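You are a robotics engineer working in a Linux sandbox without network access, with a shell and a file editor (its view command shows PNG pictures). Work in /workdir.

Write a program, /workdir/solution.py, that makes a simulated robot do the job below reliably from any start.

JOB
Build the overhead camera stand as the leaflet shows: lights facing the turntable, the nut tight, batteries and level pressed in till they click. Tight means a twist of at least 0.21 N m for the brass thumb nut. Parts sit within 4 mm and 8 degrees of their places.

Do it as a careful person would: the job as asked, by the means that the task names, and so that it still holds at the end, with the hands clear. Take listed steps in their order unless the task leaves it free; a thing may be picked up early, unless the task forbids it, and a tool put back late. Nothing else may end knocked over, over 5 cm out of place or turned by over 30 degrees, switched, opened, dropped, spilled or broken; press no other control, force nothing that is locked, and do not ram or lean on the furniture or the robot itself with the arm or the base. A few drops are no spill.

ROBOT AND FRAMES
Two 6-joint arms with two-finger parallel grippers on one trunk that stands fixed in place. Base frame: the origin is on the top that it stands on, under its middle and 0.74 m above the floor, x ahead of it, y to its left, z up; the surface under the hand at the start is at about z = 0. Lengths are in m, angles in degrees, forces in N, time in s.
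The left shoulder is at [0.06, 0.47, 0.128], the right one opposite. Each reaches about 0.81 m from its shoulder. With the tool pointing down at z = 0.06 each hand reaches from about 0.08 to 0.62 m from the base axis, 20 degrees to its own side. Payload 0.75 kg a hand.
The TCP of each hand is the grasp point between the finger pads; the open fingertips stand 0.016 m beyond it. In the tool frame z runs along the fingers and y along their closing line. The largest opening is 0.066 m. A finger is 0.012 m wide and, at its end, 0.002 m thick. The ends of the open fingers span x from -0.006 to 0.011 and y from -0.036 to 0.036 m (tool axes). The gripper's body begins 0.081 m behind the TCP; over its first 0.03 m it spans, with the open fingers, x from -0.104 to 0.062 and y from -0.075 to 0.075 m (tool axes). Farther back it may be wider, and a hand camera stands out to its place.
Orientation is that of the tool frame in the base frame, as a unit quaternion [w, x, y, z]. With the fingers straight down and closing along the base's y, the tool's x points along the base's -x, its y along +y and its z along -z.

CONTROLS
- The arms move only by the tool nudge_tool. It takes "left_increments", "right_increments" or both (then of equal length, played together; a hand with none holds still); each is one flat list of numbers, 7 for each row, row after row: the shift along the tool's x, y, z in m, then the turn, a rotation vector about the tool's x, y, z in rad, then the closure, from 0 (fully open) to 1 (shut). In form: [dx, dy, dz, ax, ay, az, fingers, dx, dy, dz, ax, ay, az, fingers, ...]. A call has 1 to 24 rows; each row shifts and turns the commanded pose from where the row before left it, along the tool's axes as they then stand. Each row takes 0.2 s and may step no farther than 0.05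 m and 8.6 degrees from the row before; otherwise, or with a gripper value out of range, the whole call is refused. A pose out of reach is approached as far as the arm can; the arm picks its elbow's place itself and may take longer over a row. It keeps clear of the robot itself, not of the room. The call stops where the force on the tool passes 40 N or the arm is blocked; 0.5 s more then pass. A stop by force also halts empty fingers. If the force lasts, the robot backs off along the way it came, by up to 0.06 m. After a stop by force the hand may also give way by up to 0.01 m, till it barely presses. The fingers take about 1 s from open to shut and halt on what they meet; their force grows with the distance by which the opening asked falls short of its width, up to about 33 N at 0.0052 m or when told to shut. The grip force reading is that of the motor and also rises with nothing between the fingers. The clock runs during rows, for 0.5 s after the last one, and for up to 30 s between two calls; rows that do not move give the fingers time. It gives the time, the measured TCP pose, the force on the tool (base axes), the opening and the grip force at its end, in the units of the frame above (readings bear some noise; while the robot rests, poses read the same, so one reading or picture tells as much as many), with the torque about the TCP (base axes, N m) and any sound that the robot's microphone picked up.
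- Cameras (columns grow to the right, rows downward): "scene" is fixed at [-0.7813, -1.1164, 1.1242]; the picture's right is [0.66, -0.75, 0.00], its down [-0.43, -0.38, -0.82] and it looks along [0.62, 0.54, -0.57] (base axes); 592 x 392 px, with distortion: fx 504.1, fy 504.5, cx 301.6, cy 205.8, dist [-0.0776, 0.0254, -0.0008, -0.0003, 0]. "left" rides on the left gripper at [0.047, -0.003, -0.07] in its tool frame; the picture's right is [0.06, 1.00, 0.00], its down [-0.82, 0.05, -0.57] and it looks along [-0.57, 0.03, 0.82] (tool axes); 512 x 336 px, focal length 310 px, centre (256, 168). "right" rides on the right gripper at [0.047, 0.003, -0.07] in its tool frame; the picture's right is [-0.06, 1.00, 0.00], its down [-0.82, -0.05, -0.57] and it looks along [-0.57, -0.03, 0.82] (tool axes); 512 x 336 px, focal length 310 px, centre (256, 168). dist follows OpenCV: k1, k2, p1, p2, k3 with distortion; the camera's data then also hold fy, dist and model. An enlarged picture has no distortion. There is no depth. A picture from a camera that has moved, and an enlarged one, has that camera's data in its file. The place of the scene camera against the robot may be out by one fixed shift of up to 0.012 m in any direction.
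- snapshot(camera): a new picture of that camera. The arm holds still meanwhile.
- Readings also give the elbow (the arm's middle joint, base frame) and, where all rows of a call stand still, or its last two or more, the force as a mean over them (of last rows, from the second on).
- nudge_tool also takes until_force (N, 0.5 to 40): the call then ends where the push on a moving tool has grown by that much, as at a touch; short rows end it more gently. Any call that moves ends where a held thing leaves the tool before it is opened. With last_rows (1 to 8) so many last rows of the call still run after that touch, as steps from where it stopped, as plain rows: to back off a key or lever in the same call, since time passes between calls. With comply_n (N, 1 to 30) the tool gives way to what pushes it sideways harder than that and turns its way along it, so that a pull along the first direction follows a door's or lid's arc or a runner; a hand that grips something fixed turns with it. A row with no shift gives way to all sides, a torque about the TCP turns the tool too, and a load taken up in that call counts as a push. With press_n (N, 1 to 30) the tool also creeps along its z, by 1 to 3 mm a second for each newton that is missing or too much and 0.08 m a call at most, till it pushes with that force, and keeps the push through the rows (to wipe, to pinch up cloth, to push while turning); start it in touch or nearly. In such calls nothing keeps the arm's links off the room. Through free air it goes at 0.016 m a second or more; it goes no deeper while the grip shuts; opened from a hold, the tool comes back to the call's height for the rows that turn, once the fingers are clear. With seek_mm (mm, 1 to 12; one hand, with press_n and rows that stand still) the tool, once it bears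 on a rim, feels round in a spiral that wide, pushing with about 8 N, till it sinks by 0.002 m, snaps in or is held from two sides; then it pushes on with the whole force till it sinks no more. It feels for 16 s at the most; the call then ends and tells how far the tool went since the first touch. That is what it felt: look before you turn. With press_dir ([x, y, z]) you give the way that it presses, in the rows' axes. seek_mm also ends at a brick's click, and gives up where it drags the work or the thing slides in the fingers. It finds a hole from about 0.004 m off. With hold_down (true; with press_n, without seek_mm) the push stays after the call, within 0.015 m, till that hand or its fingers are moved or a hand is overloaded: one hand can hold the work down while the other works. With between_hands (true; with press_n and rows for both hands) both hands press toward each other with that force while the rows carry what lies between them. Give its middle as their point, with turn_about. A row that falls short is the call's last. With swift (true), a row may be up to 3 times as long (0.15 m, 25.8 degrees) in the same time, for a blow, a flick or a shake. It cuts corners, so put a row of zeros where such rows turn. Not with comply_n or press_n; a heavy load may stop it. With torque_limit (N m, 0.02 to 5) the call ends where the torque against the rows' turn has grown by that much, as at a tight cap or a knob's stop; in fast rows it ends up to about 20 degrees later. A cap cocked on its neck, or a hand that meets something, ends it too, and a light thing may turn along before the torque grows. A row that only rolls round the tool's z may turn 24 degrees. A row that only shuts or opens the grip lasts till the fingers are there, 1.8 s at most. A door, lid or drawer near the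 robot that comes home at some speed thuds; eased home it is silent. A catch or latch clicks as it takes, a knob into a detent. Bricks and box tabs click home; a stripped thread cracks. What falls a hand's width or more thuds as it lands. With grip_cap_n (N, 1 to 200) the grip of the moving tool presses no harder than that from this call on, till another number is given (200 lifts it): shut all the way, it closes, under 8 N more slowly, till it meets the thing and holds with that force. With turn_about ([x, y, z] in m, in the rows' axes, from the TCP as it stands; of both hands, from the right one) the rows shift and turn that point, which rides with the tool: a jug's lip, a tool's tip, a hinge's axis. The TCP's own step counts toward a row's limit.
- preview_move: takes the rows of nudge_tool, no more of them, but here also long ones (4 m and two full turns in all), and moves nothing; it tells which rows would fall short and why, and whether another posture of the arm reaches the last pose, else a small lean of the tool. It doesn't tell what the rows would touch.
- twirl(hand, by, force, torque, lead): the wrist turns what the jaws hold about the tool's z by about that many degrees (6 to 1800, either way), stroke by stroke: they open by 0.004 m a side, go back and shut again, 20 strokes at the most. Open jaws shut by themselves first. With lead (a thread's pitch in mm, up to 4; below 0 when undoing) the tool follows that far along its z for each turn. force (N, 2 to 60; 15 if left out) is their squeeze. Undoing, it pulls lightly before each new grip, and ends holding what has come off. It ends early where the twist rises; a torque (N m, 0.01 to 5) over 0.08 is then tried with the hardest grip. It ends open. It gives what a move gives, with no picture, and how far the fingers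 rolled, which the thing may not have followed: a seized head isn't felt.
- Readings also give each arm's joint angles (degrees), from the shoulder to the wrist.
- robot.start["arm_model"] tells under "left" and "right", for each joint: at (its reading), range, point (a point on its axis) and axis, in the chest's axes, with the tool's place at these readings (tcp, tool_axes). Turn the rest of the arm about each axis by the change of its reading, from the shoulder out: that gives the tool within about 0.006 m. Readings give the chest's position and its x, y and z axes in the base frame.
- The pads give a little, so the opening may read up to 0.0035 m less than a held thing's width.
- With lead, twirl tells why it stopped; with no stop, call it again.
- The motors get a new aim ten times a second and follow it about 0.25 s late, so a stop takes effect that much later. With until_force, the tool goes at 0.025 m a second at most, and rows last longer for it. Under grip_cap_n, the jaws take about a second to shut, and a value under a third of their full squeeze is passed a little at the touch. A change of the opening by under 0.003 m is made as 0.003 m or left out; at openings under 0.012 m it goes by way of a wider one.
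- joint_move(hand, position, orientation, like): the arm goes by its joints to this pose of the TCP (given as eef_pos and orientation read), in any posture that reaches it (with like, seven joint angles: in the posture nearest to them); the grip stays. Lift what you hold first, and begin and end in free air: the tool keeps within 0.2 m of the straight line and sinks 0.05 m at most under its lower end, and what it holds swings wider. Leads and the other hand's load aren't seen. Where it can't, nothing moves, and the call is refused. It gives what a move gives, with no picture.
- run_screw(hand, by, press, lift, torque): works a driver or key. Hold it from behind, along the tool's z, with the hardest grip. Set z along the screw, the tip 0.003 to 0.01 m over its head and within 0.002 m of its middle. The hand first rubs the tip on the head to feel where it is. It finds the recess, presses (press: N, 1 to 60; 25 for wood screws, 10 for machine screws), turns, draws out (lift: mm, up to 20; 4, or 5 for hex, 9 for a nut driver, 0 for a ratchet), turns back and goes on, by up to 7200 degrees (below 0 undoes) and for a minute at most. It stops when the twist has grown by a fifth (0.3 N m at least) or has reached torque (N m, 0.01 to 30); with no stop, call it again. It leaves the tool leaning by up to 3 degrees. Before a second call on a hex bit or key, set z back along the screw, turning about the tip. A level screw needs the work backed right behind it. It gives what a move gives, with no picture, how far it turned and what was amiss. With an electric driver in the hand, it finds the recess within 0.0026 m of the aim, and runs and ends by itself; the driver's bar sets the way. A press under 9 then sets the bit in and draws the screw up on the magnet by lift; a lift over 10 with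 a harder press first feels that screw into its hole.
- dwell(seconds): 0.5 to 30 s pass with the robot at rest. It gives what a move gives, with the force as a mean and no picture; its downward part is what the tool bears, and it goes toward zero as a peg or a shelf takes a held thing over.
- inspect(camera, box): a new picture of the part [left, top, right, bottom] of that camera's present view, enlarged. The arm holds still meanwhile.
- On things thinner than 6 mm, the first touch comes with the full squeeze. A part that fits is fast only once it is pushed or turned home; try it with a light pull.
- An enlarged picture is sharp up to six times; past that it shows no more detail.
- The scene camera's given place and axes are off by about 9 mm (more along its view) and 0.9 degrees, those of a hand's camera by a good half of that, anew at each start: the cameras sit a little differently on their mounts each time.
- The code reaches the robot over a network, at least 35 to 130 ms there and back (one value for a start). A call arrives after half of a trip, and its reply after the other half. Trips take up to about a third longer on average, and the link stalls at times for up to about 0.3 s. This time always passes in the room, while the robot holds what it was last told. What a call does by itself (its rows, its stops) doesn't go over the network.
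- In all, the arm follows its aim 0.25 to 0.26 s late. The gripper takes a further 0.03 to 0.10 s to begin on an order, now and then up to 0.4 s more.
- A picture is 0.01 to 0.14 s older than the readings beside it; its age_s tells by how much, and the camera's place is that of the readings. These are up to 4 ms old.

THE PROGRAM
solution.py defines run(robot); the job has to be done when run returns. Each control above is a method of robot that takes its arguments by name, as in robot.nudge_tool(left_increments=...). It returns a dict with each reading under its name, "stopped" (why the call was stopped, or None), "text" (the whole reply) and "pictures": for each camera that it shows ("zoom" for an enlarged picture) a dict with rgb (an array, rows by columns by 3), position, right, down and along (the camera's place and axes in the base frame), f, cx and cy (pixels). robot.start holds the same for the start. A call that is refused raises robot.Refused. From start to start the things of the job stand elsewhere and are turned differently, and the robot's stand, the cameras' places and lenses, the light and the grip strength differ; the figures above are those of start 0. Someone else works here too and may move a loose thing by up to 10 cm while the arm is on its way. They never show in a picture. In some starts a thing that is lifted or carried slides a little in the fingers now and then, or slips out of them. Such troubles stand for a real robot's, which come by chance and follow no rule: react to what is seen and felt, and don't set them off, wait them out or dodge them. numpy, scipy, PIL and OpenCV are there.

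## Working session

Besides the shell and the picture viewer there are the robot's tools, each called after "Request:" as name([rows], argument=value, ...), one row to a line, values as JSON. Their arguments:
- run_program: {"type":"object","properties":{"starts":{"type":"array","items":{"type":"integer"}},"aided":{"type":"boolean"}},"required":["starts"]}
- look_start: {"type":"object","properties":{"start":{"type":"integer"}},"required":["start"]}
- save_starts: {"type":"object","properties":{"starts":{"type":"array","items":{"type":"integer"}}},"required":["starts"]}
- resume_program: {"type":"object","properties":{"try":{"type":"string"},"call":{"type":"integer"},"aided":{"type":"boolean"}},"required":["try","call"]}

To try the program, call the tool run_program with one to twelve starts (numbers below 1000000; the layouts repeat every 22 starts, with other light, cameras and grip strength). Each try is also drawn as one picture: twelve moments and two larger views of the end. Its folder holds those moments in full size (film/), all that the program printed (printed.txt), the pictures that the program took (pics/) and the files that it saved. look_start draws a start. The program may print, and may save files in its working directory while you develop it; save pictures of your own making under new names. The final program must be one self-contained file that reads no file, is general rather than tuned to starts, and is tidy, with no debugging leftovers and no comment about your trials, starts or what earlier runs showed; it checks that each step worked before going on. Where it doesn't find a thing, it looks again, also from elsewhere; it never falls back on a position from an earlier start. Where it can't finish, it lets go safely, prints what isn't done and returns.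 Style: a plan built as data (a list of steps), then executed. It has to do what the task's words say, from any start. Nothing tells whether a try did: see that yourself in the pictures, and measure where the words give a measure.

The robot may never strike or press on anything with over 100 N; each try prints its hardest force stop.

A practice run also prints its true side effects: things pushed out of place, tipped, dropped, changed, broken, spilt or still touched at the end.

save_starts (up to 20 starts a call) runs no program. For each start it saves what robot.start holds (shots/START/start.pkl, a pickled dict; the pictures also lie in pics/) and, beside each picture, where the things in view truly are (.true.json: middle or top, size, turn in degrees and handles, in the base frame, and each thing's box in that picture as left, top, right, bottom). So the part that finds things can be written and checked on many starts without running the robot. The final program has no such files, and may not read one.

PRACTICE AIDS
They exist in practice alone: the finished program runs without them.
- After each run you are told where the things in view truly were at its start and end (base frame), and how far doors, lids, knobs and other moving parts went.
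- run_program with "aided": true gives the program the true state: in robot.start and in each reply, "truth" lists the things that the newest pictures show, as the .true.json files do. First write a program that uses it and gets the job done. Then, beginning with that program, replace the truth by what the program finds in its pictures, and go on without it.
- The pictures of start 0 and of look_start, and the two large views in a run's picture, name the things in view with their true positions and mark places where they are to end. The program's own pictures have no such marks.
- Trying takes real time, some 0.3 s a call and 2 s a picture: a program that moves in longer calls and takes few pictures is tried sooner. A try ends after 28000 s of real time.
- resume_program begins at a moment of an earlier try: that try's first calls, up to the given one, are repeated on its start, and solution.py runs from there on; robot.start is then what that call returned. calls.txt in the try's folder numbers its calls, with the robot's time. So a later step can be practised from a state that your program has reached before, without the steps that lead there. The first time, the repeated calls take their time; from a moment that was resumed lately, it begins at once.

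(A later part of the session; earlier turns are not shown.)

```bash
cd /workdir && cat src/g_cell.py src/h_find.py
```

```text
# ---------------------------------------------------------------- the work place: what stands where, ways and views

MARGIN, OWN_MARGIN = 22.0, 30.0
STAND_OFF, LIFT = 50.0, 45.0
JOINT_WEIGHTS = np.array([1, 1, 1, 0.7, 0.7, 0.5])
LOOSE = (2.5, 2.5, 0.3, 0.3, 0.3, 2.0)
SEATED = (0.5, 0.5, 0.6, 2.0, 2.0, 2.0)
IN_HAND = (2.5, 0.4, 2.5, 1.0, 4.0, 1.0)


class Thing(Frame):
    """Something on the table, in a hand or on another thing; built tells that it is in its final place."""

    def __init__(self, kind, pose, doubt=None, parent=None):
        super().__init__(pose, doubt, parent)
        self.kind, self.shape, self.name, self.built = kind, kind.shape, kind.name, False

    def middle(self):
        return carry(self.world(), self.shape.middle)

    def turn_over(self, twin):
        """Describes the same thing by one of its twin poses."""
        back = adjoint(inverse(twin))
        self.anchor(self.pose @ twin, back @ self.doubt @ back.T, self.parent)

    def lie_at(self, pose, doubt=LOOSE):
        """Puts it on the table, doubted along the table's axes."""
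        self.anchor(pose, spread(doubt, inverse(pose) @ shift(*carry(pose, self.shape.middle))))


class Cell:
    def __init__(self, robot):
        self.robot = robot
        self.arms = [Arm(robot, "left"), Arm(robot, "right")]
        self.arms[0].peer, self.arms[1].peer = self.arms[::-1]
        self.things, self.base, self.shunned = [], None, []
        self.feet = {arm: (FOOT, shift(*arm.kinematics.shoulder[:2])) for arm in self.arms}
        self.set_table(-2000, 2000, -2000, 2000)

    def set_table(self, *edges):
        """Gives the table's edges, back, front, right and left. Beyond the last three there may be walls."""
        self.table = x0, x1, y0, y1 = edges
        front, right, left = x1 + 30, min(y0 - 35, -590), max(y1 + 35, 590)
        blocks = [(x0, x1, y0, y1, -100, 0), (front, front + 100, right, left, -100, 1200),
                  (-600, front, right - 100, right, -100, 1200), (-600, front, left, left + 100, -100, 1200)]
        shapes = [Shape(taper((*sides, low), (*sides, high)), spacing=500) for *sides, low, high in blocks]
        self.fixtures = [(shape, np.eye(4)) for shape in shapes + [MAST]]

    def family(self, thing):
        """A thing and all that it carries."""
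        return [thing] + [each for each in self.things if thing in each.lineage()[1:]]

    def free_arms(self):
        return [arm for arm in self.arms if not arm.held]

    def lift_for(self, thing):
        """How far a thing has to be raised to come clear of what it sits in."""
        lifts, family = np.arange(LIFT, 100, 15), self.family(thing)
        others = [(each.shape, each.world()) for each in self.things if each not in family]
        room = room_between([(thing.kind.cloud, shift(z=lifts) @ thing.world())], others, np.full(len(lifts), 6.0))
        return lifts[np.argmax(room)]

    def holder(self, thing):
        return next((arm for arm in self.arms if arm.held is thing), None)

    def obstacles(self, arm, without=(), alone=False):
        """(shape, pose) for all that an arm has to keep clear of; alone leaves out the other arm."""
        other = arm.peer
        found = self.fixtures + [self.feet[other]]
        found += [(thing.shape, thing.world()) for thing in self.things if thing is not arm.held and thing not in without]
        return found + ([] if alone else [(shape, frame.world()) for shape, frame in other.bodies()])

    def room(self, arm, joints, gap, obstacles, load=None, enough=MARGIN):
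        """The clearance in each of the postures; load is a held thing."""
        chain = arm.kinematics.chain(joints)
        hand = [(cloud, chain[-1]) for cloud in HAND_CLOUDS]
        hand += [(cloud, chain[-1] @ shift(y=side * gap / 2)) for side in FINGERS for cloud in FINGER_CLOUDS[side]]
        hand += [(load.kind.cloud, chain[-1] @ load.pose)] if load else []
        links = [(cloud, chain[2]) for cloud in LOWER_ARM_CLOUDS] + [(cloud, chain[1]) for cloud in TOP_ARM_CLOUDS]
        room = room_between(hand + links, obstacles, np.full(len(joints), float(enough)))
        room = room_between(hand[:len(HAND_CLOUDS)], [self.feet[arm]], room + OWN_MARGIN) - OWN_MARGIN
        return room_between(hand, [self.feet[arm], (TOP_ARM, chain[1])], room)

    def way(self, arm, goal):
        """The corners of a free way through joint space, or None."""
        start, obstacles, rng = arm.joints(), self.obstacles(arm), np.random.default_rng(0)
        ends = np.array([start, goal])
        poses = arm.kinematics.forward(ends)
        nodes = [ends, np.c_[ends[:, :1], np.tile(PARKED[1:5], (2, 1)), ends[:, 5:]]]
        nodes += [arm.kinematics.solve(shift(z=up) @ poses @ shift(z=-back))
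                  for up, back in ((30, 0), (0, 40), (70, 0), (40, 60), (130, 0), (100, 100), (200, 40))]
        nodes = np.concatenate(nodes)
        mixed = np.einsum("nk,nkj->nj", rng.dirichlet([1, 1, 1], 90), nodes[rng.integers(len(nodes), size=(90, 3))])
        nodes = np.concatenate([nodes, mixed + rng.normal(0, 12, mixed.shape) - [0, 8, 0, 0, 0, 0]])
        room = self.room(arm, nodes, arm.gap, obstacles, arm.held)
        nodes = nodes[(np.arange(len(nodes)) < 2) | (arm.leeway(nodes) > 0) & (room > min(room[:2].min(), 12))]
        length = np.linalg.norm((nodes[:, None] - nodes) * JOINT_WEIGHTS, axis=-1) + 8
        free = set()
        for _ in range(150):
            total, before = dijkstra(length, indices=0, return_predecessors=True)
            if not np.isfinite(total[1]):
                return None
            route = [1]
            while route[0]:
                route.insert(0, before[route[0]])
            for a, b in zip(route, route[1:]):
                if (a, b) not in free:
                    line = np.linspace(nodes[a], nodes[b], int(length[a, b] / 2))
                    from_ends = np.linalg.norm((line[:, None] - ends) * JOINT_WEIGHTS, axis=-1)
                    need = np.minimum(room[:2] + 1.2 * from_ends, MARGIN).min(1) - 2
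                    if np.any(self.room(arm, line, arm.gap, obstacles, arm.held) < need):
                        length[a, b] = length[b, a] = np.inf
                        break
                    free.add((a, b))
            else:
                return nodes[route[1:]]
        return None

    def travel(self, arm, goal):
        """Takes an arm to a posture, first sending the other one home if it is in the way."""
        other = arm.peer
        links = [(shape, frame.world()) for shape, frame in other.bodies()]
        crowded = self.room(arm, goal[None], WIDEST, links, arm.held, 60)[0] < 60
        way = None if crowded and not other.held else self.way(arm, goal)
        if way is None and not other.held and np.abs(other.joints() - PARKED).max() > 5:
            self.travel_alone(other, PARKED)
        self.travel_alone(arm, goal, way)

    def travel_alone(self, arm, goal, way=None):
        way = self.way(arm, goal) if way is None else way
        if way is None:
            raise Trouble(f"no free way for the {arm.hand} arm")
        arm.frame.pose = arm.kinematics.forward(arm.joints())
        arm.move(way)
        arm.learn(0.4)

    def shoot(self, arm, target=None, field=None):
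        """A picture from a hand; with a target, enlarged to show about field across."""
        eye = Frame(arm.mount, parent=arm.frame)
        bodies = arm.bodies()[:2] + arm.peer.bodies()
        whole, size = arm.whole, arm.whole.size
        if target is not None:
            ahead = carry(inverse(eye.world()), target)
            half = size / 2 * np.clip(field * whole.f / max(ahead[2], 1) / size[0], 1 / 6, 1)
            if half[0] < 0.4 * size[0]:
                middle = np.clip(whole.project(ahead), half, size - half)
                window = np.round(np.r_[middle - half, middle + half]).astype(int).tolist()
                return Picture(self.robot.inspect(camera=arm.hand, box=window)["pictures"]["zoom"], arm, eye, bodies)
        return Picture(self.robot.snapshot(camera=arm.hand)["pictures"][arm.hand], arm, eye, bodies)

    def sightings(self, pictures, wanted):
        """All that the pictures may show; the wanted things, and fingers that hold one of them, are fitted."""
        hands = [thing.parent for thing in wanted if self.holder(thing)]
        found = [Sighting(picture, shape, frame, frame.parent in hands)
                 for picture in pictures for shape, frame in picture.bodies]
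        found += [Sighting(picture, shape, Frame(pose), False)
                  for picture in pictures for shape, pose in self.fixtures[1:]]
        return found + [Sighting(picture, thing.shape, thing, thing in wanted)
                        for picture in pictures for thing in self.things]

    def see(self, pictures, wanted, unsure=()):
        """Fits things and hands to pictures; held and unsure things are searched for within their doubt."""
        sightings = self.sightings(pictures, wanted)
        held = [thing for thing in wanted if self.holder(thing)]
        steady = [thing for thing in wanted if thing not in held]
        eyes = [(picture.eye.parent, [s for s in sightings if s.picture is picture]) for picture in pictures]
        by_steady = [(picture.eye.parent, self.sightings([picture], steady)) for picture in pictures]
        in_hand = [(thing, some) for hand, some in eyes for thing in held if thing.parent is hand]
        things = [(thing, sightings) for thing in dict.fromkeys([*unsure, *held])]
        fit(sightings, [[], in_hand + eyes + things, by_steady + things if held else things + eyes])
        return sightings

    def near(self, point, distance):
        return [thing for thing in self.things
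                if thing.shape.box_distance(carry(inverse(thing.world()), point)) < distance]

    def viewpoints(self, arm, points, before=(), heights=(25, 40, 55), distances=(190, 260, 350)):
        """(worth, arm, posture) for the best views of the points, from elsewhere than the pictures before."""
        target = points.mean(0)
        around, height, distance = grid(np.arange(0, 360, 15), heights, distances).T
        eyes = shift(*target) @ turn("z", around) @ turn("y", -90 - height) @ shift(z=-distance)
        aslant = np.ones(len(eyes))
        for picture in before:
            aslant *= np.linalg.norm(np.cross(eyes[:, :3, 2], unit(target - picture.eye.world()[:3, 3])), axis=1)
        cameras = eyes[:, None] @ turn("z", np.arange(0, 360, 30)) @ turn("x", -14)
        joints = arm.kinematics.solve(cameras @ inverse(arm.mount))
        effort = np.linalg.norm((joints - arm.joints()) * JOINT_WEIGHTS, axis=-1)
        effort[arm.leeway(joints) < 6] = np.inf
        eye, roll = np.repeat(np.arange(len(eyes)), 3), np.argsort(effort, 1)[:, :3].ravel()
        eye, roll = (index[np.isfinite(effort[eye, roll])] for index in (eye, roll))
        obstacles = self.obstacles(arm)
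        roomy = self.room(arm, joints[eye, roll], WIDEST, obstacles, enough=35) > 34
        eye, roll = eye[roomy], roll[roomy]
        if not len(eye):
            return []
        rays = eyes[eye, None, :3, 3] - points
        starts = points + 2.5 * unit(rays)
        hidden = np.zeros(len(eye) * len(points), bool)
        for shape, pose in obstacles[1:]:
            back = inverse(pose)
            hidden |= shape.blocks(carry(back, starts.reshape(-1, 3)), rays.reshape(-1, 3) @ back[:3, :3].T)
        shown = 1 - hidden.reshape(len(eye), -1).mean(1)
        worth = shown / max(shown.max(), 0.01) * aslant[eye] - effort[eye, roll] / 900 - distance[eye] / 2500
        return [(worth[k], arm, joints[eye[k], roll[k]]) for k in np.argsort(-worth)[[0, 1, 3, 6, 10, 20][:len(eye) // 4]]]

    def observe(self, arms, points, before=(), field=200, **limits):
        """A picture of the points from a fresh viewpoint, or None if the arms can get to none."""
        choices = [choice for arm in arms for choice in self.viewpoints(arm, points, before, **limits)]
        for _, arm, joints in sorted(choices, key=lambda choice: -choice[0]):
            if arm.gap < WIDEST - 3:
                arm.set_jaws(WIDEST)
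            way = self.way(arm, joints)
            if way is not None:
                self.travel_alone(arm, joints, way)
                return self.shoot(arm, points.mean(0), field)
        return None
# ---------------------------------------------------------------- finding things by their colours and outlines

FAR = 2000.0
FACES_DOWN = np.array([np.eye(4), *turn("x", [90, 180, 270]), *turn("y", [90, 270])])


def likelihood(tones, paints):
    return sum(np.exp(-0.5 * np.sum(((tones - mean) / width) ** 2, -1)) / (15.7 * np.prod(width)) for mean, width in paints)


class Evidence:
    """What the colours of a picture, at half its size, say for a thing and against the scene as far as it is known."""

    def __init__(self, cell, picture, without=()):
        self.picture, self.eye = picture, picture.eye.world()
        small = np.log(cv2.resize(picture.rgb.astype(np.float32), None, fx=0.5, fy=0.5, interpolation=cv2.INTER_AREA) + 10)
        self.tones = (small @ [[1 / 3, 1, -0.5], [1 / 3, 0, 1], [1 / 3, -1, -0.5]] - picture.arm.table_tone).astype(np.float32)
        self.depth, self.known = np.full((2, *small.shape[:2]), [[[FAR]], [[1e9]]], np.float32)
        self.add(*cell.fixtures[0], [BEIGE])
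        for shape, pose in cell.fixtures[1:] + list(cell.feet.values()):
            self.add(shape, pose)
        for shape, frame in picture.bodies:
            self.add(shape, frame.world())
        for thing in cell.things:
            if thing not in without:
                self.explain(thing)

    def add(self, shape, pose, paints=None):
        """Puts a shape into the known scene. Without paints, it may show any colour."""
        camera, (rows, columns) = inverse(pose) @ self.eye, self.depth.shape
        corners = carry(inverse(camera), shape.corners)
        if corners[:, 2].max() < 0:
            return
        ends = self.picture.project(corners) / 2 if corners[:, 2].min() > 1 else np.array([[0, 0], [columns, rows]])
        (left, top), (right, bottom) = np.clip([ends.min(0), ends.max(0) + 1], 0, [columns, rows]).astype(int)
        pixels = grid(range(top, bottom), range(left, right))
        rays = FAR * self.picture.rays(2 * pixels[:, ::-1] + 0.5) @ camera[:3, :3].T
        depth = FAR * shape.meets(np.broadcast_to(camera[:3, 3], rays.shape), rays)
        nearer = depth < self.depth[top:bottom, left:right].ravel()
        at = tuple(pixels[nearer].astype(int).T)
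        self.depth[at], self.known[at] = depth[nearer], likelihood(self.tones[at], paints) if paints else 1e9

    def explain(self, thing):
        self.add(thing.shape, thing.world(), None if thing.kind is LEAFLET else thing.kind.paints)

    def odds(self, paints):
        """For each pixel, from 1 where only the paints account for it to -1 where only the known scene does."""
        own = likelihood(self.tones, paints)
        return np.where(self.known < 1e9, (own - self.known) / (own + self.known + 0.3), 0).astype(np.float32)

    def lookup(self, ahead):
        """For points in the camera's frame: their pixels, and whether they are in sight."""
        pixels = self.picture.project(ahead)
        column, row = np.moveaxis((np.clip(pixels, 0, self.picture.size - 2) / 2 + 0.25).astype(int), -1, 0)
        return (row, column), self.picture.shows(pixels) & (ahead[..., 2] > 10) & (ahead[..., 2] < self.depth[row, column] + 6)

    def at(self, points):
        return self.lookup(carry(inverse(self.eye), points))


def table_points(cell, pitch, height):
    x0, x1, y0, y1 = cell.table
    return np.stack(np.meshgrid(np.arange(x0, x1, pitch), np.arange(y0, y1, pitch), height, indexing="ij"), -1)[:, :, 0]


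def spots(cell, kind, evidence, height):
    """The places on the table where a kind's colours show most, unaccounted for."""
    points, heat, count = table_points(cell, 5, height), 0, 1
    for each in evidence:
        pixels, shown = each.at(points)
        heat, count = heat + shown * np.maximum(each.odds(kind.paints)[pixels], -0.1), count + shown
    heat = cv2.GaussianBlur(heat / np.sqrt(count), (0, 0), np.median(kind.shape.high - kind.shape.low) / 15)
    while heat.max() > 0.08:
        spot = points[np.unravel_index(np.argmax(heat), heat.shape)]
        yield spot
        heat[np.linalg.norm(points - spot, axis=-1) < kind.shape.reach + 20] = 0


class Silhouette:
    """Rates poses of a thing and all that it carries by the evidence that they cover."""

    def __init__(self, family, evidence):
        self.layers = []
        for each in evidence:
            for thing in family:
                local, (points, areas) = inverse(family[0].world()) @ thing.world(), thing.shape.patches
                odds = cv2.GaussianBlur(each.odds(thing.kind.paints), (0, 0), 1)
                self.layers.append((each, odds, carry(local, points), areas @ local[:3, :3].T))

    def rate(self, poses):
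        """For each pose, the area in its favour less the area against it, and all the area in sight."""
        score = total = 0
        for each, odds, points, areas in self.layers:
            seen_from = inverse(each.eye) @ poses
            pixels, shown = each.lookup(carry(seen_from, points))
            facing = shown * np.maximum(unit(inverse(seen_from)[:, :3, 3] - points.mean(0)) @ areas.T, 0)
            score, total = score + np.sum(facing * odds[pixels], 1), total + facing.sum(1)
        return score, total

    def climb(self, poses, middle, doubt, brood=36):
        """Improves each pose by ever smaller random steps about its middle, and drops the hopeless ones."""
        def stepped(poses, steps):
            centres = shift(*carry(poses, middle).T)
            return centres @ motion(steps) @ inverse(centres) @ poses

        rng = np.random.default_rng(0)
        for round_ in range(15):
            steps = 0.8 ** round_ * np.array(doubt) * rng.standard_normal((len(poses), brood, 6))
            scores = self.rate(stepped(np.repeat(poses, brood, 0), steps.reshape(-1, 6)))[0].reshape(-1, brood)
            poses = stepped(poses, np.take_along_axis(steps, np.argsort(-scores, 1)[:, :4, None], 1).mean(1))
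            poses = poses[scores.max(1) >= scores.max() - (1 - round_ / 18) * abs(scores.max())]
        return poses[np.argsort(-self.rate(poses)[0])]


def angle_between(poses, other):
    return gap_between(poses, other)[1]


def lean_between(poses, other):
    return np.arccos(np.clip(poses[:, 2, :3] @ other[2, :3], -1, 1)) / DEG


def distinct(kind, poses, angle):
    """Leaves out the poses that are, by the given measure of angle, much the same as an earlier one."""
    kept = []
    for pose in poses:
        if all(angle(pose @ kind.twins, other).min() > 20 for other in kept):
            kept.append(pose)
    return kept


def come_to_rest(cell, kind, pose):
    """A measured pose and its doubt, corrected by knowing that a thing lies flat where it very nearly does."""
    up = pose[2, :3]
    if len(kind.twins) >= 12 and abs(up[2]) < 0.9:
        pose = pose @ turn("z", -np.arctan2(up[0], up[1]) / DEG)
    upmost = max(np.vstack([pose.T[:3, :3], -pose.T[:3, :3]]), key=lambda axis: axis[2])
    middle = shift(*carry(pose, kind.shape.middle))
    level = middle @ motion(np.r_[0, 0, 0, np.cross(upmost, UP) / DEG]) @ inverse(middle) @ pose
    lowest = carry(level, kind.shape.edges.point)[:, 2].min()
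    for floor in (0, cell.base.pose[2, 3] + PLATE_TOP):
        if upmost[2] > np.cos(4 * DEG) and abs(lowest - floor) < 4:
            return shift(z=floor - lowest) @ level, LOOSE
    return pose, (2.5, 2.5, 1.5, 2, 2, 2)


def locate(cell, thing, evidence, spot, rests, tumbled=False):
    """Fits a thing near a spot, from each of the rests; a tumbled one may lie anyhow. Tells whether it is there."""
    family, shape = cell.family(thing), thing.shape
    around = spot + 0.7 * shape.reach * turn("z", np.arange(0, 360, 30))[:, :3, 0]
    evidence = sorted(evidence, key=lambda each: -each.at(around)[1].sum() - 6 * each.at(spot)[1])[:4]
    poses = shift(*spot[:2]) @ np.array([turn("z", yaw) @ rest for rest in rests for yaw in range(0, 360, 90 if tumbled else 45)])
    wide = 0.4 * shape.reach + 4
    silhouette = Silhouette(family, evidence)
    if tumbled:
        poses[:, 2, 3] += max(spot[2] - 10, 0)
    poses = silhouette.climb(poses, shape.middle, (wide, wide, wide / 2, 15, 15, 25) if tumbled else (wide, wide, 0, 0, 0, 16))
    score, total = silhouette.rate(poses)
    if score[0] < 0.25 * total[0] + 40:
        return False
    wanted = family + [each for each in cell.near(spot, 100 + shape.reach) if each not in family]
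    sightings = cell.sightings([each.picture for each in evidence], wanted)
    frames, outcomes = doubted_frames(sightings), []
    before = [frame.pose for frame in frames]
    for pose in distinct(thing.kind, poses[score > 0.8 * score[0]], angle_between)[:6]:
        for frame, was in zip(frames, before):
            frame.pose = was
        size = 1.5 + shape.reach / 40
        thing.lie_at(pose, (size, size, 2, 5, 5, 5) if tumbled else (size, size, 0.3, 0.3, 0.3, 4))
        search(thing, sightings, 250)
        refine(sightings, (4, 3, 2.5, 2))
        support, seen = np.transpose([support_of(each, sightings) for each in family])
        outcomes.append(((support - 0.55) @ seen, [frame.pose for frame in frames], thing.pose))
    merit, poses, pose = max(outcomes, key=lambda outcome: outcome[0])
    for frame, now in zip(frames, poses if merit > 0 else before):
        frame.pose = now
    thing.lie_at(*(come_to_rest(cell, thing.kind, pose) if tumbled else (pose, LOOSE)))
    return merit > 0


def locate_upright(cell, thing, evidence, rest):
    """Looks through the evidence for a thing that stands on the table so turned. Tells whether it was found."""
    return any(locate(cell, thing, evidence, spot, [thing.kind.resting(rest)])
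               for spot in islice(spots(cell, thing.kind, evidence, min(thing.shape.middle[2], 15)), 4))


def least_seen(cell, evidence, centre, width):
    """A cluster of places, about width from centre or less, that the pictures have shown least."""
    points = table_points(cell, 25, 12)
    hope = 1 / (1 + (np.linalg.norm((points - centre)[..., :2], axis=-1) / width) ** 4)
    for each in evidence:
        hope *= np.where(each.at(points)[1], 0.1, 1)
    for thing in cell.things:
        hope *= thing.shape.distance(carry(inverse(thing.world()), points)) > 0
    middle = points[np.unravel_index(np.argmax(cv2.GaussianBlur(hope, (0, 0), 3)), hope.shape)]
    hope *= np.linalg.norm(points - middle, axis=-1) < 150
    return points.reshape(-1, 3)[np.argsort(-hope.ravel())[:30]]


def find(cell, thing, centre, width, evidence=()):
    """Searches the table for a thing, outward from centre, and measures from close by how it lies."""
    kind, family, evidence, tried = thing.kind, cell.family(thing), list(evidence), []
    tumbled, size = kind.grips is not None, kind.shape.reach
    rests = distinct(kind, [kind.resting(rest) for rest in FACES_DOWN], lean_between) if tumbled else [np.eye(4)]
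    for _ in range(20):
        thing.lie_at(shift(z=-FAR))
        fresh = (spot for spot in islice(spots(cell, kind, evidence, 12), 6)
                 if all(np.linalg.norm(spot - other) > size + 10 for other in tried))
        spot, pictures = next(fresh, None) if len(evidence) > 1 else None, []
        if spot is None:
            points = least_seen(cell, evidence, centre, width)
            pictures += filter(None, [cell.observe(cell.free_arms(), points, (), 700, heights=(50, 75), distances=(330, 430))])
            centre = centre if pictures else (centre + cell.base.middle()) / 2
        else:
            tried.append(spot)
            points = spot + grid((-12, 12), (-12, 12), (4, 16))
            for _ in range(3):
                pictures += filter(None, [cell.observe(cell.free_arms(), points, pictures, 3.5 * size + 110,
                                                       heights=(35, 50, 65), distances=(200 + size, 290 + size))])
        close = [Evidence(cell, picture, family) for picture in pictures]
        if spot is not None and close and locate(cell, thing, close, spot, rests, tumbled):
            return
        evidence += close
    raise Failure(f"the {thing.name} is nowhere to be seen")
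```

```bash
cd /workdir && cat src/i_route.py src/j_survey.py
```

```text
# ---------------------------------------------------------------- choosing hands, grips and ways to pass a thing on

RELAY_COST, HANDOVER_COST = 4.0, 5.0
LOWEST_POINTS = np.vstack([solid.high for solid in HAND.solids] + [solid.low for solid in HAND.solids])
AIR_PLACES = shift(x=[250, 200, 300], z=[260, 340, 340])
AIR_TURNS = np.array([np.eye(4), *turn("x", [-45, 45]), *turn("y", [-45, 45])])
Move = namedtuple("Move", "arm grip width to pose")


def opening(width):
    return np.minimum(width + 13, WIDEST)


def reach_cost(arm, hands, lift):
    """How awkward each hand pose is, with its way in along the fingers and its way up."""
    cost = np.full(hands.shape[:-2], np.inf)
    fine = (hands[..., 2, 2] < 0.15) & ((hands[..., 2, :3] @ LOWEST_POINTS.T).min(-1) + hands[..., 2, 3] > 8)
    hands = hands[fine]
    joints = arm.kinematics.solve(np.array([hands, hands @ shift(z=-STAND_OFF), shift(z=lift) @ hands]))
    leeway = np.where(np.ptp(joints, axis=0).max(-1) < 60, arm.leeway(joints).min(0), 0)
    stretch = np.maximum(np.linalg.norm(hands[:, :2, 3] - arm.kinematics.shoulder[:2], axis=1) - 500, 0)
    awkward = ((180 - lean(hands)) / 45) ** 2 + (joints[0, :, 3] / 70) ** 2 + (stretch / 130) ** 2
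    cost[fine] = np.where(leeway > 3, awkward + 12 / np.maximum(leeway, 1), np.inf)
    return cost


class Stations:
    """Poses of a thing, with the cost of holding it there for each pose, arm, twin and grip."""

    def __init__(self, route, poses, lift):
        self.route, self.poses, self.lift, self.checked = route, poses, lift, set()
        self.cost = np.array([[reach_cost(arm, self.hands(index), lift) for arm in route.cell.arms]
                              for index in range(len(poses))], np.float32).reshape(-1, 2, *route.holds.shape[:2])

    def hands(self, index):
        return self.poses[index] @ self.route.holds

    def check(self, index, with_other_arm=False):
        """Adds what is in the way at one station to its costs. Tells whether that was new."""
        if index in self.checked:
            return False
        self.checked.add(index)
        cell, thing = self.route.cell, self.route.thing
        for arm, cost in zip(cell.arms, self.cost[index]):
            obstacles = cell.obstacles(arm, [thing], alone=not with_other_arm)
            itself = [(thing.shape, self.poses[index])]
            for up, back, width, there in ((0, 0, 0, itself), (0, STAND_OFF / 2, 0, itself), (0, STAND_OFF, WIDEST, []),
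                                           (self.lift / 2, 0, 0, []), (self.lift, 0, 0, [])):
                fine = np.nonzero(np.isfinite(cost))
                hands = shift(z=up) @ self.hands(index)[fine] @ shift(z=-back)
                gaps = opening(np.maximum(thing.kind.widths[fine[1]], width))
                room = cell.room(arm, arm.kinematics.solve(hands), gaps, obstacles + there, enough=12)
                cost[fine] += np.where(room > 1, 0.6 * (1 - room / 12) ** 2, np.inf)
            for pose in cell.shunned:
                fine = np.nonzero(np.isfinite(cost))
                cost[fine] += 0.7 * (np.abs(self.hands(index)[fine] - pose) @ [1, 1, 1, 0.02] < 0.4).all(-1)
        return True


class Route:
    """The cheapest chain of grips that takes a thing to a pose, if need be by the table or from hand to hand."""

    def __init__(self, cell, thing, goal, lift, keep_grip):
        self.cell, self.thing, kind = cell, thing, thing.kind
        self.grips, self.holder, self.keep_grip = kind.grips.copy(), cell.holder(thing), keep_grip
        if keep_grip:
            distance, angle = gap_between(kind.twins[:, None] @ self.grips, inverse(thing.pose))
            twin, self.present = np.unravel_index(np.argmin(distance + angle), distance.shape)
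            thing.turn_over(kind.twins[twin])
            self.grips[self.present] = inverse(thing.pose)
        self.holds = kind.twins[:, None] @ self.grips
        self.seat = Stations(self, goal[None], lift)
        self.seat.check(0)
        self.table = self.air = self.clash = None

    def first_costs(self):
        """The cost of starting with each arm, twin and grip."""
        cost = np.full(self.seat.cost.shape[1:], np.inf)
        if self.keep_grip:
            cost[self.cell.arms.index(self.holder), 0, self.present] = 0
            return cost
        start = Stations(self, self.thing.world()[None], 0 if self.holder else self.cell.lift_for(self.thing))
        if self.holder:
            start.cost[0, self.cell.arms.index(self.holder)] = np.inf
        start.check(0, with_other_arm=bool(self.holder))
        return start.cost[0] + self.thing.kind.grip_costs

    def table_poses(self):
        """Ways to set the thing down on free spots, spread over the part of the table that the arms share best."""
        cell, kind, (x0, x1, y0, y1) = self.cell, self.thing.kind, self.cell.table
        spots = grid(np.arange(x0 + 60, x1 - 60, 30), np.arange(max(y0 + 60, -480), min(y1 - 60, 480), 30))
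        turns = np.array([turn("z", yaw) @ rest for rest in kind.rests for yaw in range(0, 360, 45)]).reshape(-1, 4, 4)
        poses = shift(*spots.T)[:, None] @ turns
        obstacles = cell.obstacles(cell.arms[0], [self.thing], alone=True)[1:] + [cell.feet[cell.arms[0]]]
        room = room_between([(kind.cloud, poses.reshape(-1, 4, 4))], obstacles, np.full(poses.size // 16, 35.0))
        room = room.reshape(poses.shape[:2])
        farthest = np.max([np.linalg.norm(spots - arm.kinematics.shoulder[:2], axis=1) for arm in cell.arms], 0)
        chosen = []
        for index in np.argsort(farthest - 4 * room.max(1, initial=0)):
            if np.any(room[index] > 14) and np.all(np.linalg.norm(spots[chosen] - spots[index], axis=1) > 70):
                chosen.append(index)
        return poses[chosen[:14]][room[chosen[:14]] > 14]

    def add_relays(self):
        self.table = Stations(self, self.table_poses(), LIFT)
        poses = AIR_PLACES[:, None, None] @ turn("z", np.arange(0, 360, 45))[:, None] @ AIR_TURNS
        self.air = Stations(self, poses.reshape(-1, 4, 4) @ shift(*-self.thing.shape.middle), 0)
        distance = np.linalg.norm(carry(self.grips, PAD)[:, None, None] - carry(self.holds, PAD), axis=-1)
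        apart = np.einsum("gi,thi->gth", self.grips[:, :3, 2], self.holds[..., :3, 2]) < 0.4
        self.clash = np.where(apart & (distance > 20), 0, np.inf).astype(np.float32)
        self.cleared = set()

    def check_clash(self, grip):
        """Rules out the second hand's grips that would meet the first hand. Tells whether that was new."""
        if grip in self.cleared:
            return False
        self.cleared.add(grip)
        fine, widths = np.nonzero(np.isfinite(self.clash[grip])), self.thing.kind.widths
        second = [(cloud, self.holds[fine]) for cloud in HAND_CLOUDS] + [
            (cloud, self.holds[fine] @ shift(y=side * opening(widths[fine[1]]) / 2))
            for side in FINGERS for cloud in FINGER_CLOUDS[side]]
        first = [(HAND, self.grips[grip])] + [
            (FINGERS[side], self.grips[grip] @ shift(y=side * widths[grip] / 2)) for side in FINGERS]
        room = room_between(second, first, np.full(len(fine[0]), 16.0))
        self.clash[grip][fine] = np.where(room > 7, 1 - room / 16, np.inf)
        return True

    def taking(self, stations, rest):
        return stations.cost + (rest + self.thing.kind.grip_costs).astype(np.float32)[:, None]

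    def onward(self, rest):
        """Given the cost still to come for each arm and grip: that of going by each table and air station first."""
        by_table = self.table.cost.min(2) + self.taking(self.table, rest).min((1, 2, 3), keepdims=True)[:, 0] + RELAY_COST
        by_air = self.air.cost[:, :, 0] + HANDOVER_COST
        for giver in (0, 1):
            taking = self.taking(self.air, rest)[:, 1 - giver].reshape(len(by_air), -1)
            best = np.argsort(taking, 1)[:, :60]
            both = self.clash.reshape(len(self.grips), -1)[:, best] + np.take_along_axis(taking, best, 1)
            by_air[:, giver] += both.min(2).T
        return {"table": (self.table, by_table), "air": (self.air, by_air)}

    def chain(self, first):
        """The cheapest moves by the costs known so far, each as (arm, twin, grip, to, stations, index)."""
        levels = [{"seat": (self.seat, self.seat.cost.min(2))}]
        rests = [self.seat.cost[0].min(1)]
        for _ in range(2 if self.table else 0):
            levels.append({**levels[0], **self.onward(rests[-1])})
            rests.append(np.concatenate([cost for _, cost in levels[-1].values()]).min(0))
        total, moves = first + rests.pop()[:, None], []
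        if np.isinf(total).all():
            raise Trouble(f"no way to take the {self.thing.name} to its place")
        while True:
            (arm, twin, grip), ways = np.unravel_index(np.argmin(total), total.shape), levels.pop()
            to = min(ways, key=lambda name: ways[name][1][:, arm, grip].min(initial=np.inf))
            stations, index = ways[to][0], np.argmin(ways[to][1][:, arm, grip])
            moves.append((arm, twin, grip, to, stations, index))
            if to == "seat":
                return moves
            total = self.taking(stations, rests.pop())[index]
            if to == "air":
                total[arm], total[1 - arm] = np.inf, total[1 - arm] + self.clash[grip]

    def best(self):
        """The next move: which arm holds the thing how, and where it takes it."""
        first, direct = self.first_costs(), self.seat.cost[0].min(1)[:, None]
        if not (first + direct).min() < first.min() + direct.min() + RELAY_COST:
            self.add_relays()
        moves = self.chain(first)
        while any([stations.check(index) | (to == "air" and self.check_clash(grip))
                   for _, _, grip, to, stations, index in moves]):
            moves = self.chain(first)
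        (arm, twin, grip, to, stations, index), kind = moves[0], self.thing.kind
        pose = stations.poses[index] @ kind.twins[0 if to == "air" else np.argmin(stations.cost[index, arm, :, grip])]
        return Move(self.cell.arms[arm], self.holds[twin, grip], kind.widths[grip], to, pose)
# ---------------------------------------------------------------- calibration of the arms on the stand's base


def fit_mount(arm, pictures):
    """Finds where the camera sits on the hand from the outlines of the open fingers."""
    mount, sightings = Frame(arm.mount, spread((6, 6, 9, 0.7, 0.7, 0.7))), []
    for picture in map(copy, pictures):
        picture.eye = mount
        sightings += [Sighting(picture, shape, Frame(frame.pose)) for shape, frame in picture.bodies[:2]]
    search(mount, sightings, 700)
    refine(sightings)
    arm.mount = mount.pose
    return mount.cov


def calibration_postures(cell, arm, target, count=7):
    """High postures that look at the target and differ as much as they can."""
    around, height, distance, roll = np.random.default_rng(0).uniform([0, 43, 330, 0], [360, 88, 560, 360], (4000, 4)).T
    hands = (shift(*target) @ turn("z", around) @ turn("y", -90 - height) @ shift(z=-distance)
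             @ turn("z", roll) @ turn("x", -12) @ inverse(arm.mount))
    joints, points = arm.kinematics.solve(hands), carry(hands, np.vstack([LOWEST_POINTS, PAD]))
    joints = joints[(arm.leeway(joints) > 10) & (np.abs(joints[:, 3]) < 60) & (points[..., 2].min(1) > 320)
                    & (points[..., 0].min(1) > 80) & (points[..., 0].max(1) < 540)]
    joints = joints[cell.room(arm, joints, WIDEST, cell.fixtures, enough=45) > 44]
    scaled = joints * [1, 1, 1, 0.7, 1, 0.25]
    chosen = [np.argmin(np.linalg.norm((joints - arm.joints()) * JOINT_WEIGHTS, axis=1))]
    while len(chosen) < count:
        chosen.append(np.argmax(np.linalg.norm(scaled[:, None] - scaled[chosen], axis=-1).min(1)))
    return sorted(joints[chosen], key=lambda posture: abs(posture[5] - arm.joints()[5]))


def calibrate(cell, mount_doubts):
    """Finds the joints' offsets, the cameras' mounts and the base's pose that explain views of the base best."""
    base, first_pose, mounts = cell.base, cell.base.pose, [arm.mount for arm in cell.arms]
    mount_weights = [np.linalg.inv(np.linalg.cholesky(cov + spread([0.3] * 3 + [0.2] * 3))) for cov in mount_doubts]
    values, fixes = np.zeros(28), []

    def unpack(values):
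        x, y, z, yaw = values[24:]
        return values[:12].reshape(2, 6), values[12:24].reshape(2, 6), first_pose @ shift(x, y, z) @ turn("z", yaw)

    def misfit(values):
        offsets, slips, pose = unpack(values)
        errors = [offsets.ravel() / 2.5, values[24:] / [40, 40, 1, 5], *map(np.dot, mount_weights, slips)]
        for k, motors, eye, weight in fixes:
            modelled = cell.arms[k].kinematics.forward(motors + offsets[k]) @ mounts[k] @ motion(slips[k])
            errors.append(weight @ step_of(inverse(pose @ eye) @ modelled))
        return np.concatenate(errors)

    for k, arm in enumerate(cell.arms):
        found = 0
        for posture in calibration_postures(cell, arm, base.middle()):
            cell.travel(arm, posture)
            picture = cell.shoot(arm, base.middle(), 430 if found else 560)
            picture.eye.anchor(picture.eye.world(), spread(np.repeat([12, 2.5], 3) / (1 + 0.6 * min(found, 2))))
            picture.bodies = [(shape, Frame(inverse(arm.mount) @ frame.pose, parent=picture.eye))
                              for shape, frame in picture.bodies[:2]]
            sightings = [Sighting(picture, shape, frame, frame is base) for shape, frame in picture.bodies + [(base.shape, base)]]
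            base.anchor(base.pose)
            search(picture.eye, sightings, 900)
            refine(sightings)
            if support_of(base, sightings)[0] > 0.6:
                found += 1
                weight = np.linalg.inv(np.linalg.cholesky(picture.eye.cov + spread([0.4] * 3 + [0.07] * 3)))
                fixes.append((k, arm.motors, inverse(base.pose) @ picture.eye.pose, weight))
                values = least_squares(misfit, values, loss="soft_l1").x
                offsets, slips, base.pose = unpack(values)
                for each, offset, mount, slip in zip(cell.arms, offsets, mounts, slips):
                    each.goal = each.goal + offset - each.offsets
                    each.offsets, each.mount = offset, mount @ motion(slip)
                    each.frame.anchor(each.kinematics.forward(each.joints()), HAND_DOUBT)
        if found < 3:
            raise Failure(f"the {arm.hand} camera doesn't make out the base")
        cell.travel(arm, PARKED)
    base.lie_at(base.pose, (1, 1, 0.2, 0.05, 0.05, 0.3))


# ---------------------------------------------------------------- the first look round

LOOKOUT = np.array([0.0, -15, 75, 0, 85, 168])
UNEXPLORED = Shape(box(600, 2400, (0, 280), at=(560, 0)), spacing=500)
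IN_HOLDER = (1, 1, 0.3, 1.5, 1.5, 2)
STOCK = [(RACK, [(kind, shift(0, y, 6)) for kind, y in ((DIFFUSER, -66), (DIFFUSER, -22), (WHITE_CARD, 22), (BLACK_CARD, 66))]),
         (BLOCK, [(kind, shift(x, 0, 6)) for kind, x in ((POST, -55), (COLUMN, 0), (POST, 55))]),
         *((kind, []) for kind in (TURNTABLE, BRACKET, LIGHT, LIGHT, BATTERY, BATTERY, CAMERA, NUT, LEVEL))]


def look_round(cell, arm, waists):
    """Pictures from high over the table, one for each angle of the waist."""
    pictures = []
    arm.move([LOOKOUT + [30, 0, 0, 0, 0, -168], LOOKOUT + [30, 0, 0, 0, 0, 0]])
    for waist in waists:
        arm.move([LOOKOUT + [waist, 0, 0, 0, 0, 0]])
        arm.learn(0.4)
        pictures.append(cell.shoot(arm))
    arm.move([LOOKOUT + [30, 0, 0, 0, 0, 0], LOOKOUT + [30, 0, 0, 0, 0, -168], PARKED])
    return pictures


def balance(cell, arm, pictures):
    """Learns the table's colour, as an arm's camera shows it, from the most common colour in front of the robot."""
    points, tones = np.c_[grid(range(0, 450, 8), range(-500, 500, 8)), np.zeros(57 * 125)], []
    for evidence in (Evidence(cell, picture) for picture in pictures):
        pixels, shown = evidence.at(points)
        tones += list(evidence.tones[pixels][shown])
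    tones = np.array(tones)
    middle = np.median(tones, 0)
    for width in (0.15, 0.07, 0.04):
        middle = np.median(tones[np.linalg.norm((tones - middle)[:, 1:], axis=1) < width], 0)
    arm.table_tone = arm.table_tone + middle


def find_table(cell, pictures):
    """Finds how far the table's colour reaches round the robot."""
    cell.set_table(-400, 1000, -1100, 1100)
    points, votes = table_points(cell, 10, 0), -0.02
    for evidence in (Evidence(cell, picture) for picture in pictures):
        pixels, shown = evidence.at(points)
        votes = votes + shown * np.where(likelihood(evidence.tones[pixels], [BEIGE]) > 3, 1, -0.5)
    votes, edges = np.clip(votes, -0.5, 1), []
    for profile, places in ((votes[:, 60:160].sum(1), points[:, 0, 0]), (votes[50:90].sum(0), points[0, :, 1])):
        sums = np.cumsum(profile)
        edges += [places[np.argmin(sums[:len(sums) // 2])] + 5, places[np.argmax(sums)] + 5]
    cell.set_table(*edges)


def find_base(cell, pictures):
    """Finds the base roughly, in a single picture, as the cameras aren't calibrated yet. Tells whether it did."""
    cell.base = Thing(BASE, np.eye(4))
    views = [Evidence(cell, picture) for picture in pictures]
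    for view in sorted(views, key=lambda view: -np.sum(view.odds([SLATE]) > 0.5))[:4]:
        hand = view.picture.eye.parent
        hand.anchor(hand.expected, spread((6, 6, 6, 2, 2, 0.5)))
        if locate_upright(cell, cell.base, [view], np.eye(4)):
            cell.base.built = True
            cell.things.append(cell.base)
            return True
    return False


def take_stock(cell, pictures):
    """Finds the leaflet and all the parts; what the pictures don't show is searched for afterwards."""
    evidence, unseen = [Evidence(cell, picture) for picture in pictures], []
    for kind, contents in [(LEAFLET, [])] + STOCK:
        thing = Thing(kind, np.eye(4))
        cell.things += [thing] + [Thing(each, pose, spread(IN_HOLDER), thing) for each, pose in contents]
        if locate_upright(cell, thing, evidence, LYING if kind is BATTERY else np.eye(4)):
            for each, member in product(evidence, cell.family(thing)):
                each.explain(member)
        else:
            thing.lie_at(shift(z=-FAR))
            unseen.append(thing)
    for thing in unseen:
        find(cell, thing, cell.base.middle(), 450, evidence)
        for each, member in product(evidence, cell.family(thing)):
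            each.explain(member)


def survey(cell):
    """Calibrates both arms and finds the table and all that is on it."""
    for arm in cell.arms:
        arm.move([arm.motors + [0, -14, 0, 0, 0, 0]])
        arm.reset_aim(PARKED)
    pictures, mount_doubts = [], []
    for arm in cell.arms:
        own = look_round(cell, arm, (30, 3, 57, 84, 110))
        mount_doubts.append(fit_mount(arm, own[:3]))
        for picture in own:
            picture.eye.anchor(arm.mount, None, picture.eye.parent)
        balance(cell, arm, own)
        pictures += own
    find_table(cell, pictures)
    if not find_base(cell, pictures):
        pictures += [picture for arm in cell.arms for picture in look_round(cell, arm, (44, 70, 97))]
        if not find_base(cell, pictures[10:]):
            raise Failure("the stand's base is nowhere to be seen")
    cell.fixtures.append((UNEXPLORED, np.eye(4)))
    calibrate(cell, mount_doubts)
    for picture in pictures:
        arm, hand = picture.arm, picture.eye.parent
        hand.anchor(arm.kinematics.forward(arm.kinematics.solve(hand.expected) + arm.offsets), HAND_DOUBT)
        picture.eye.anchor(arm.mount, None, hand)
    find_table(cell, pictures)
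    take_stock(cell, pictures)
```

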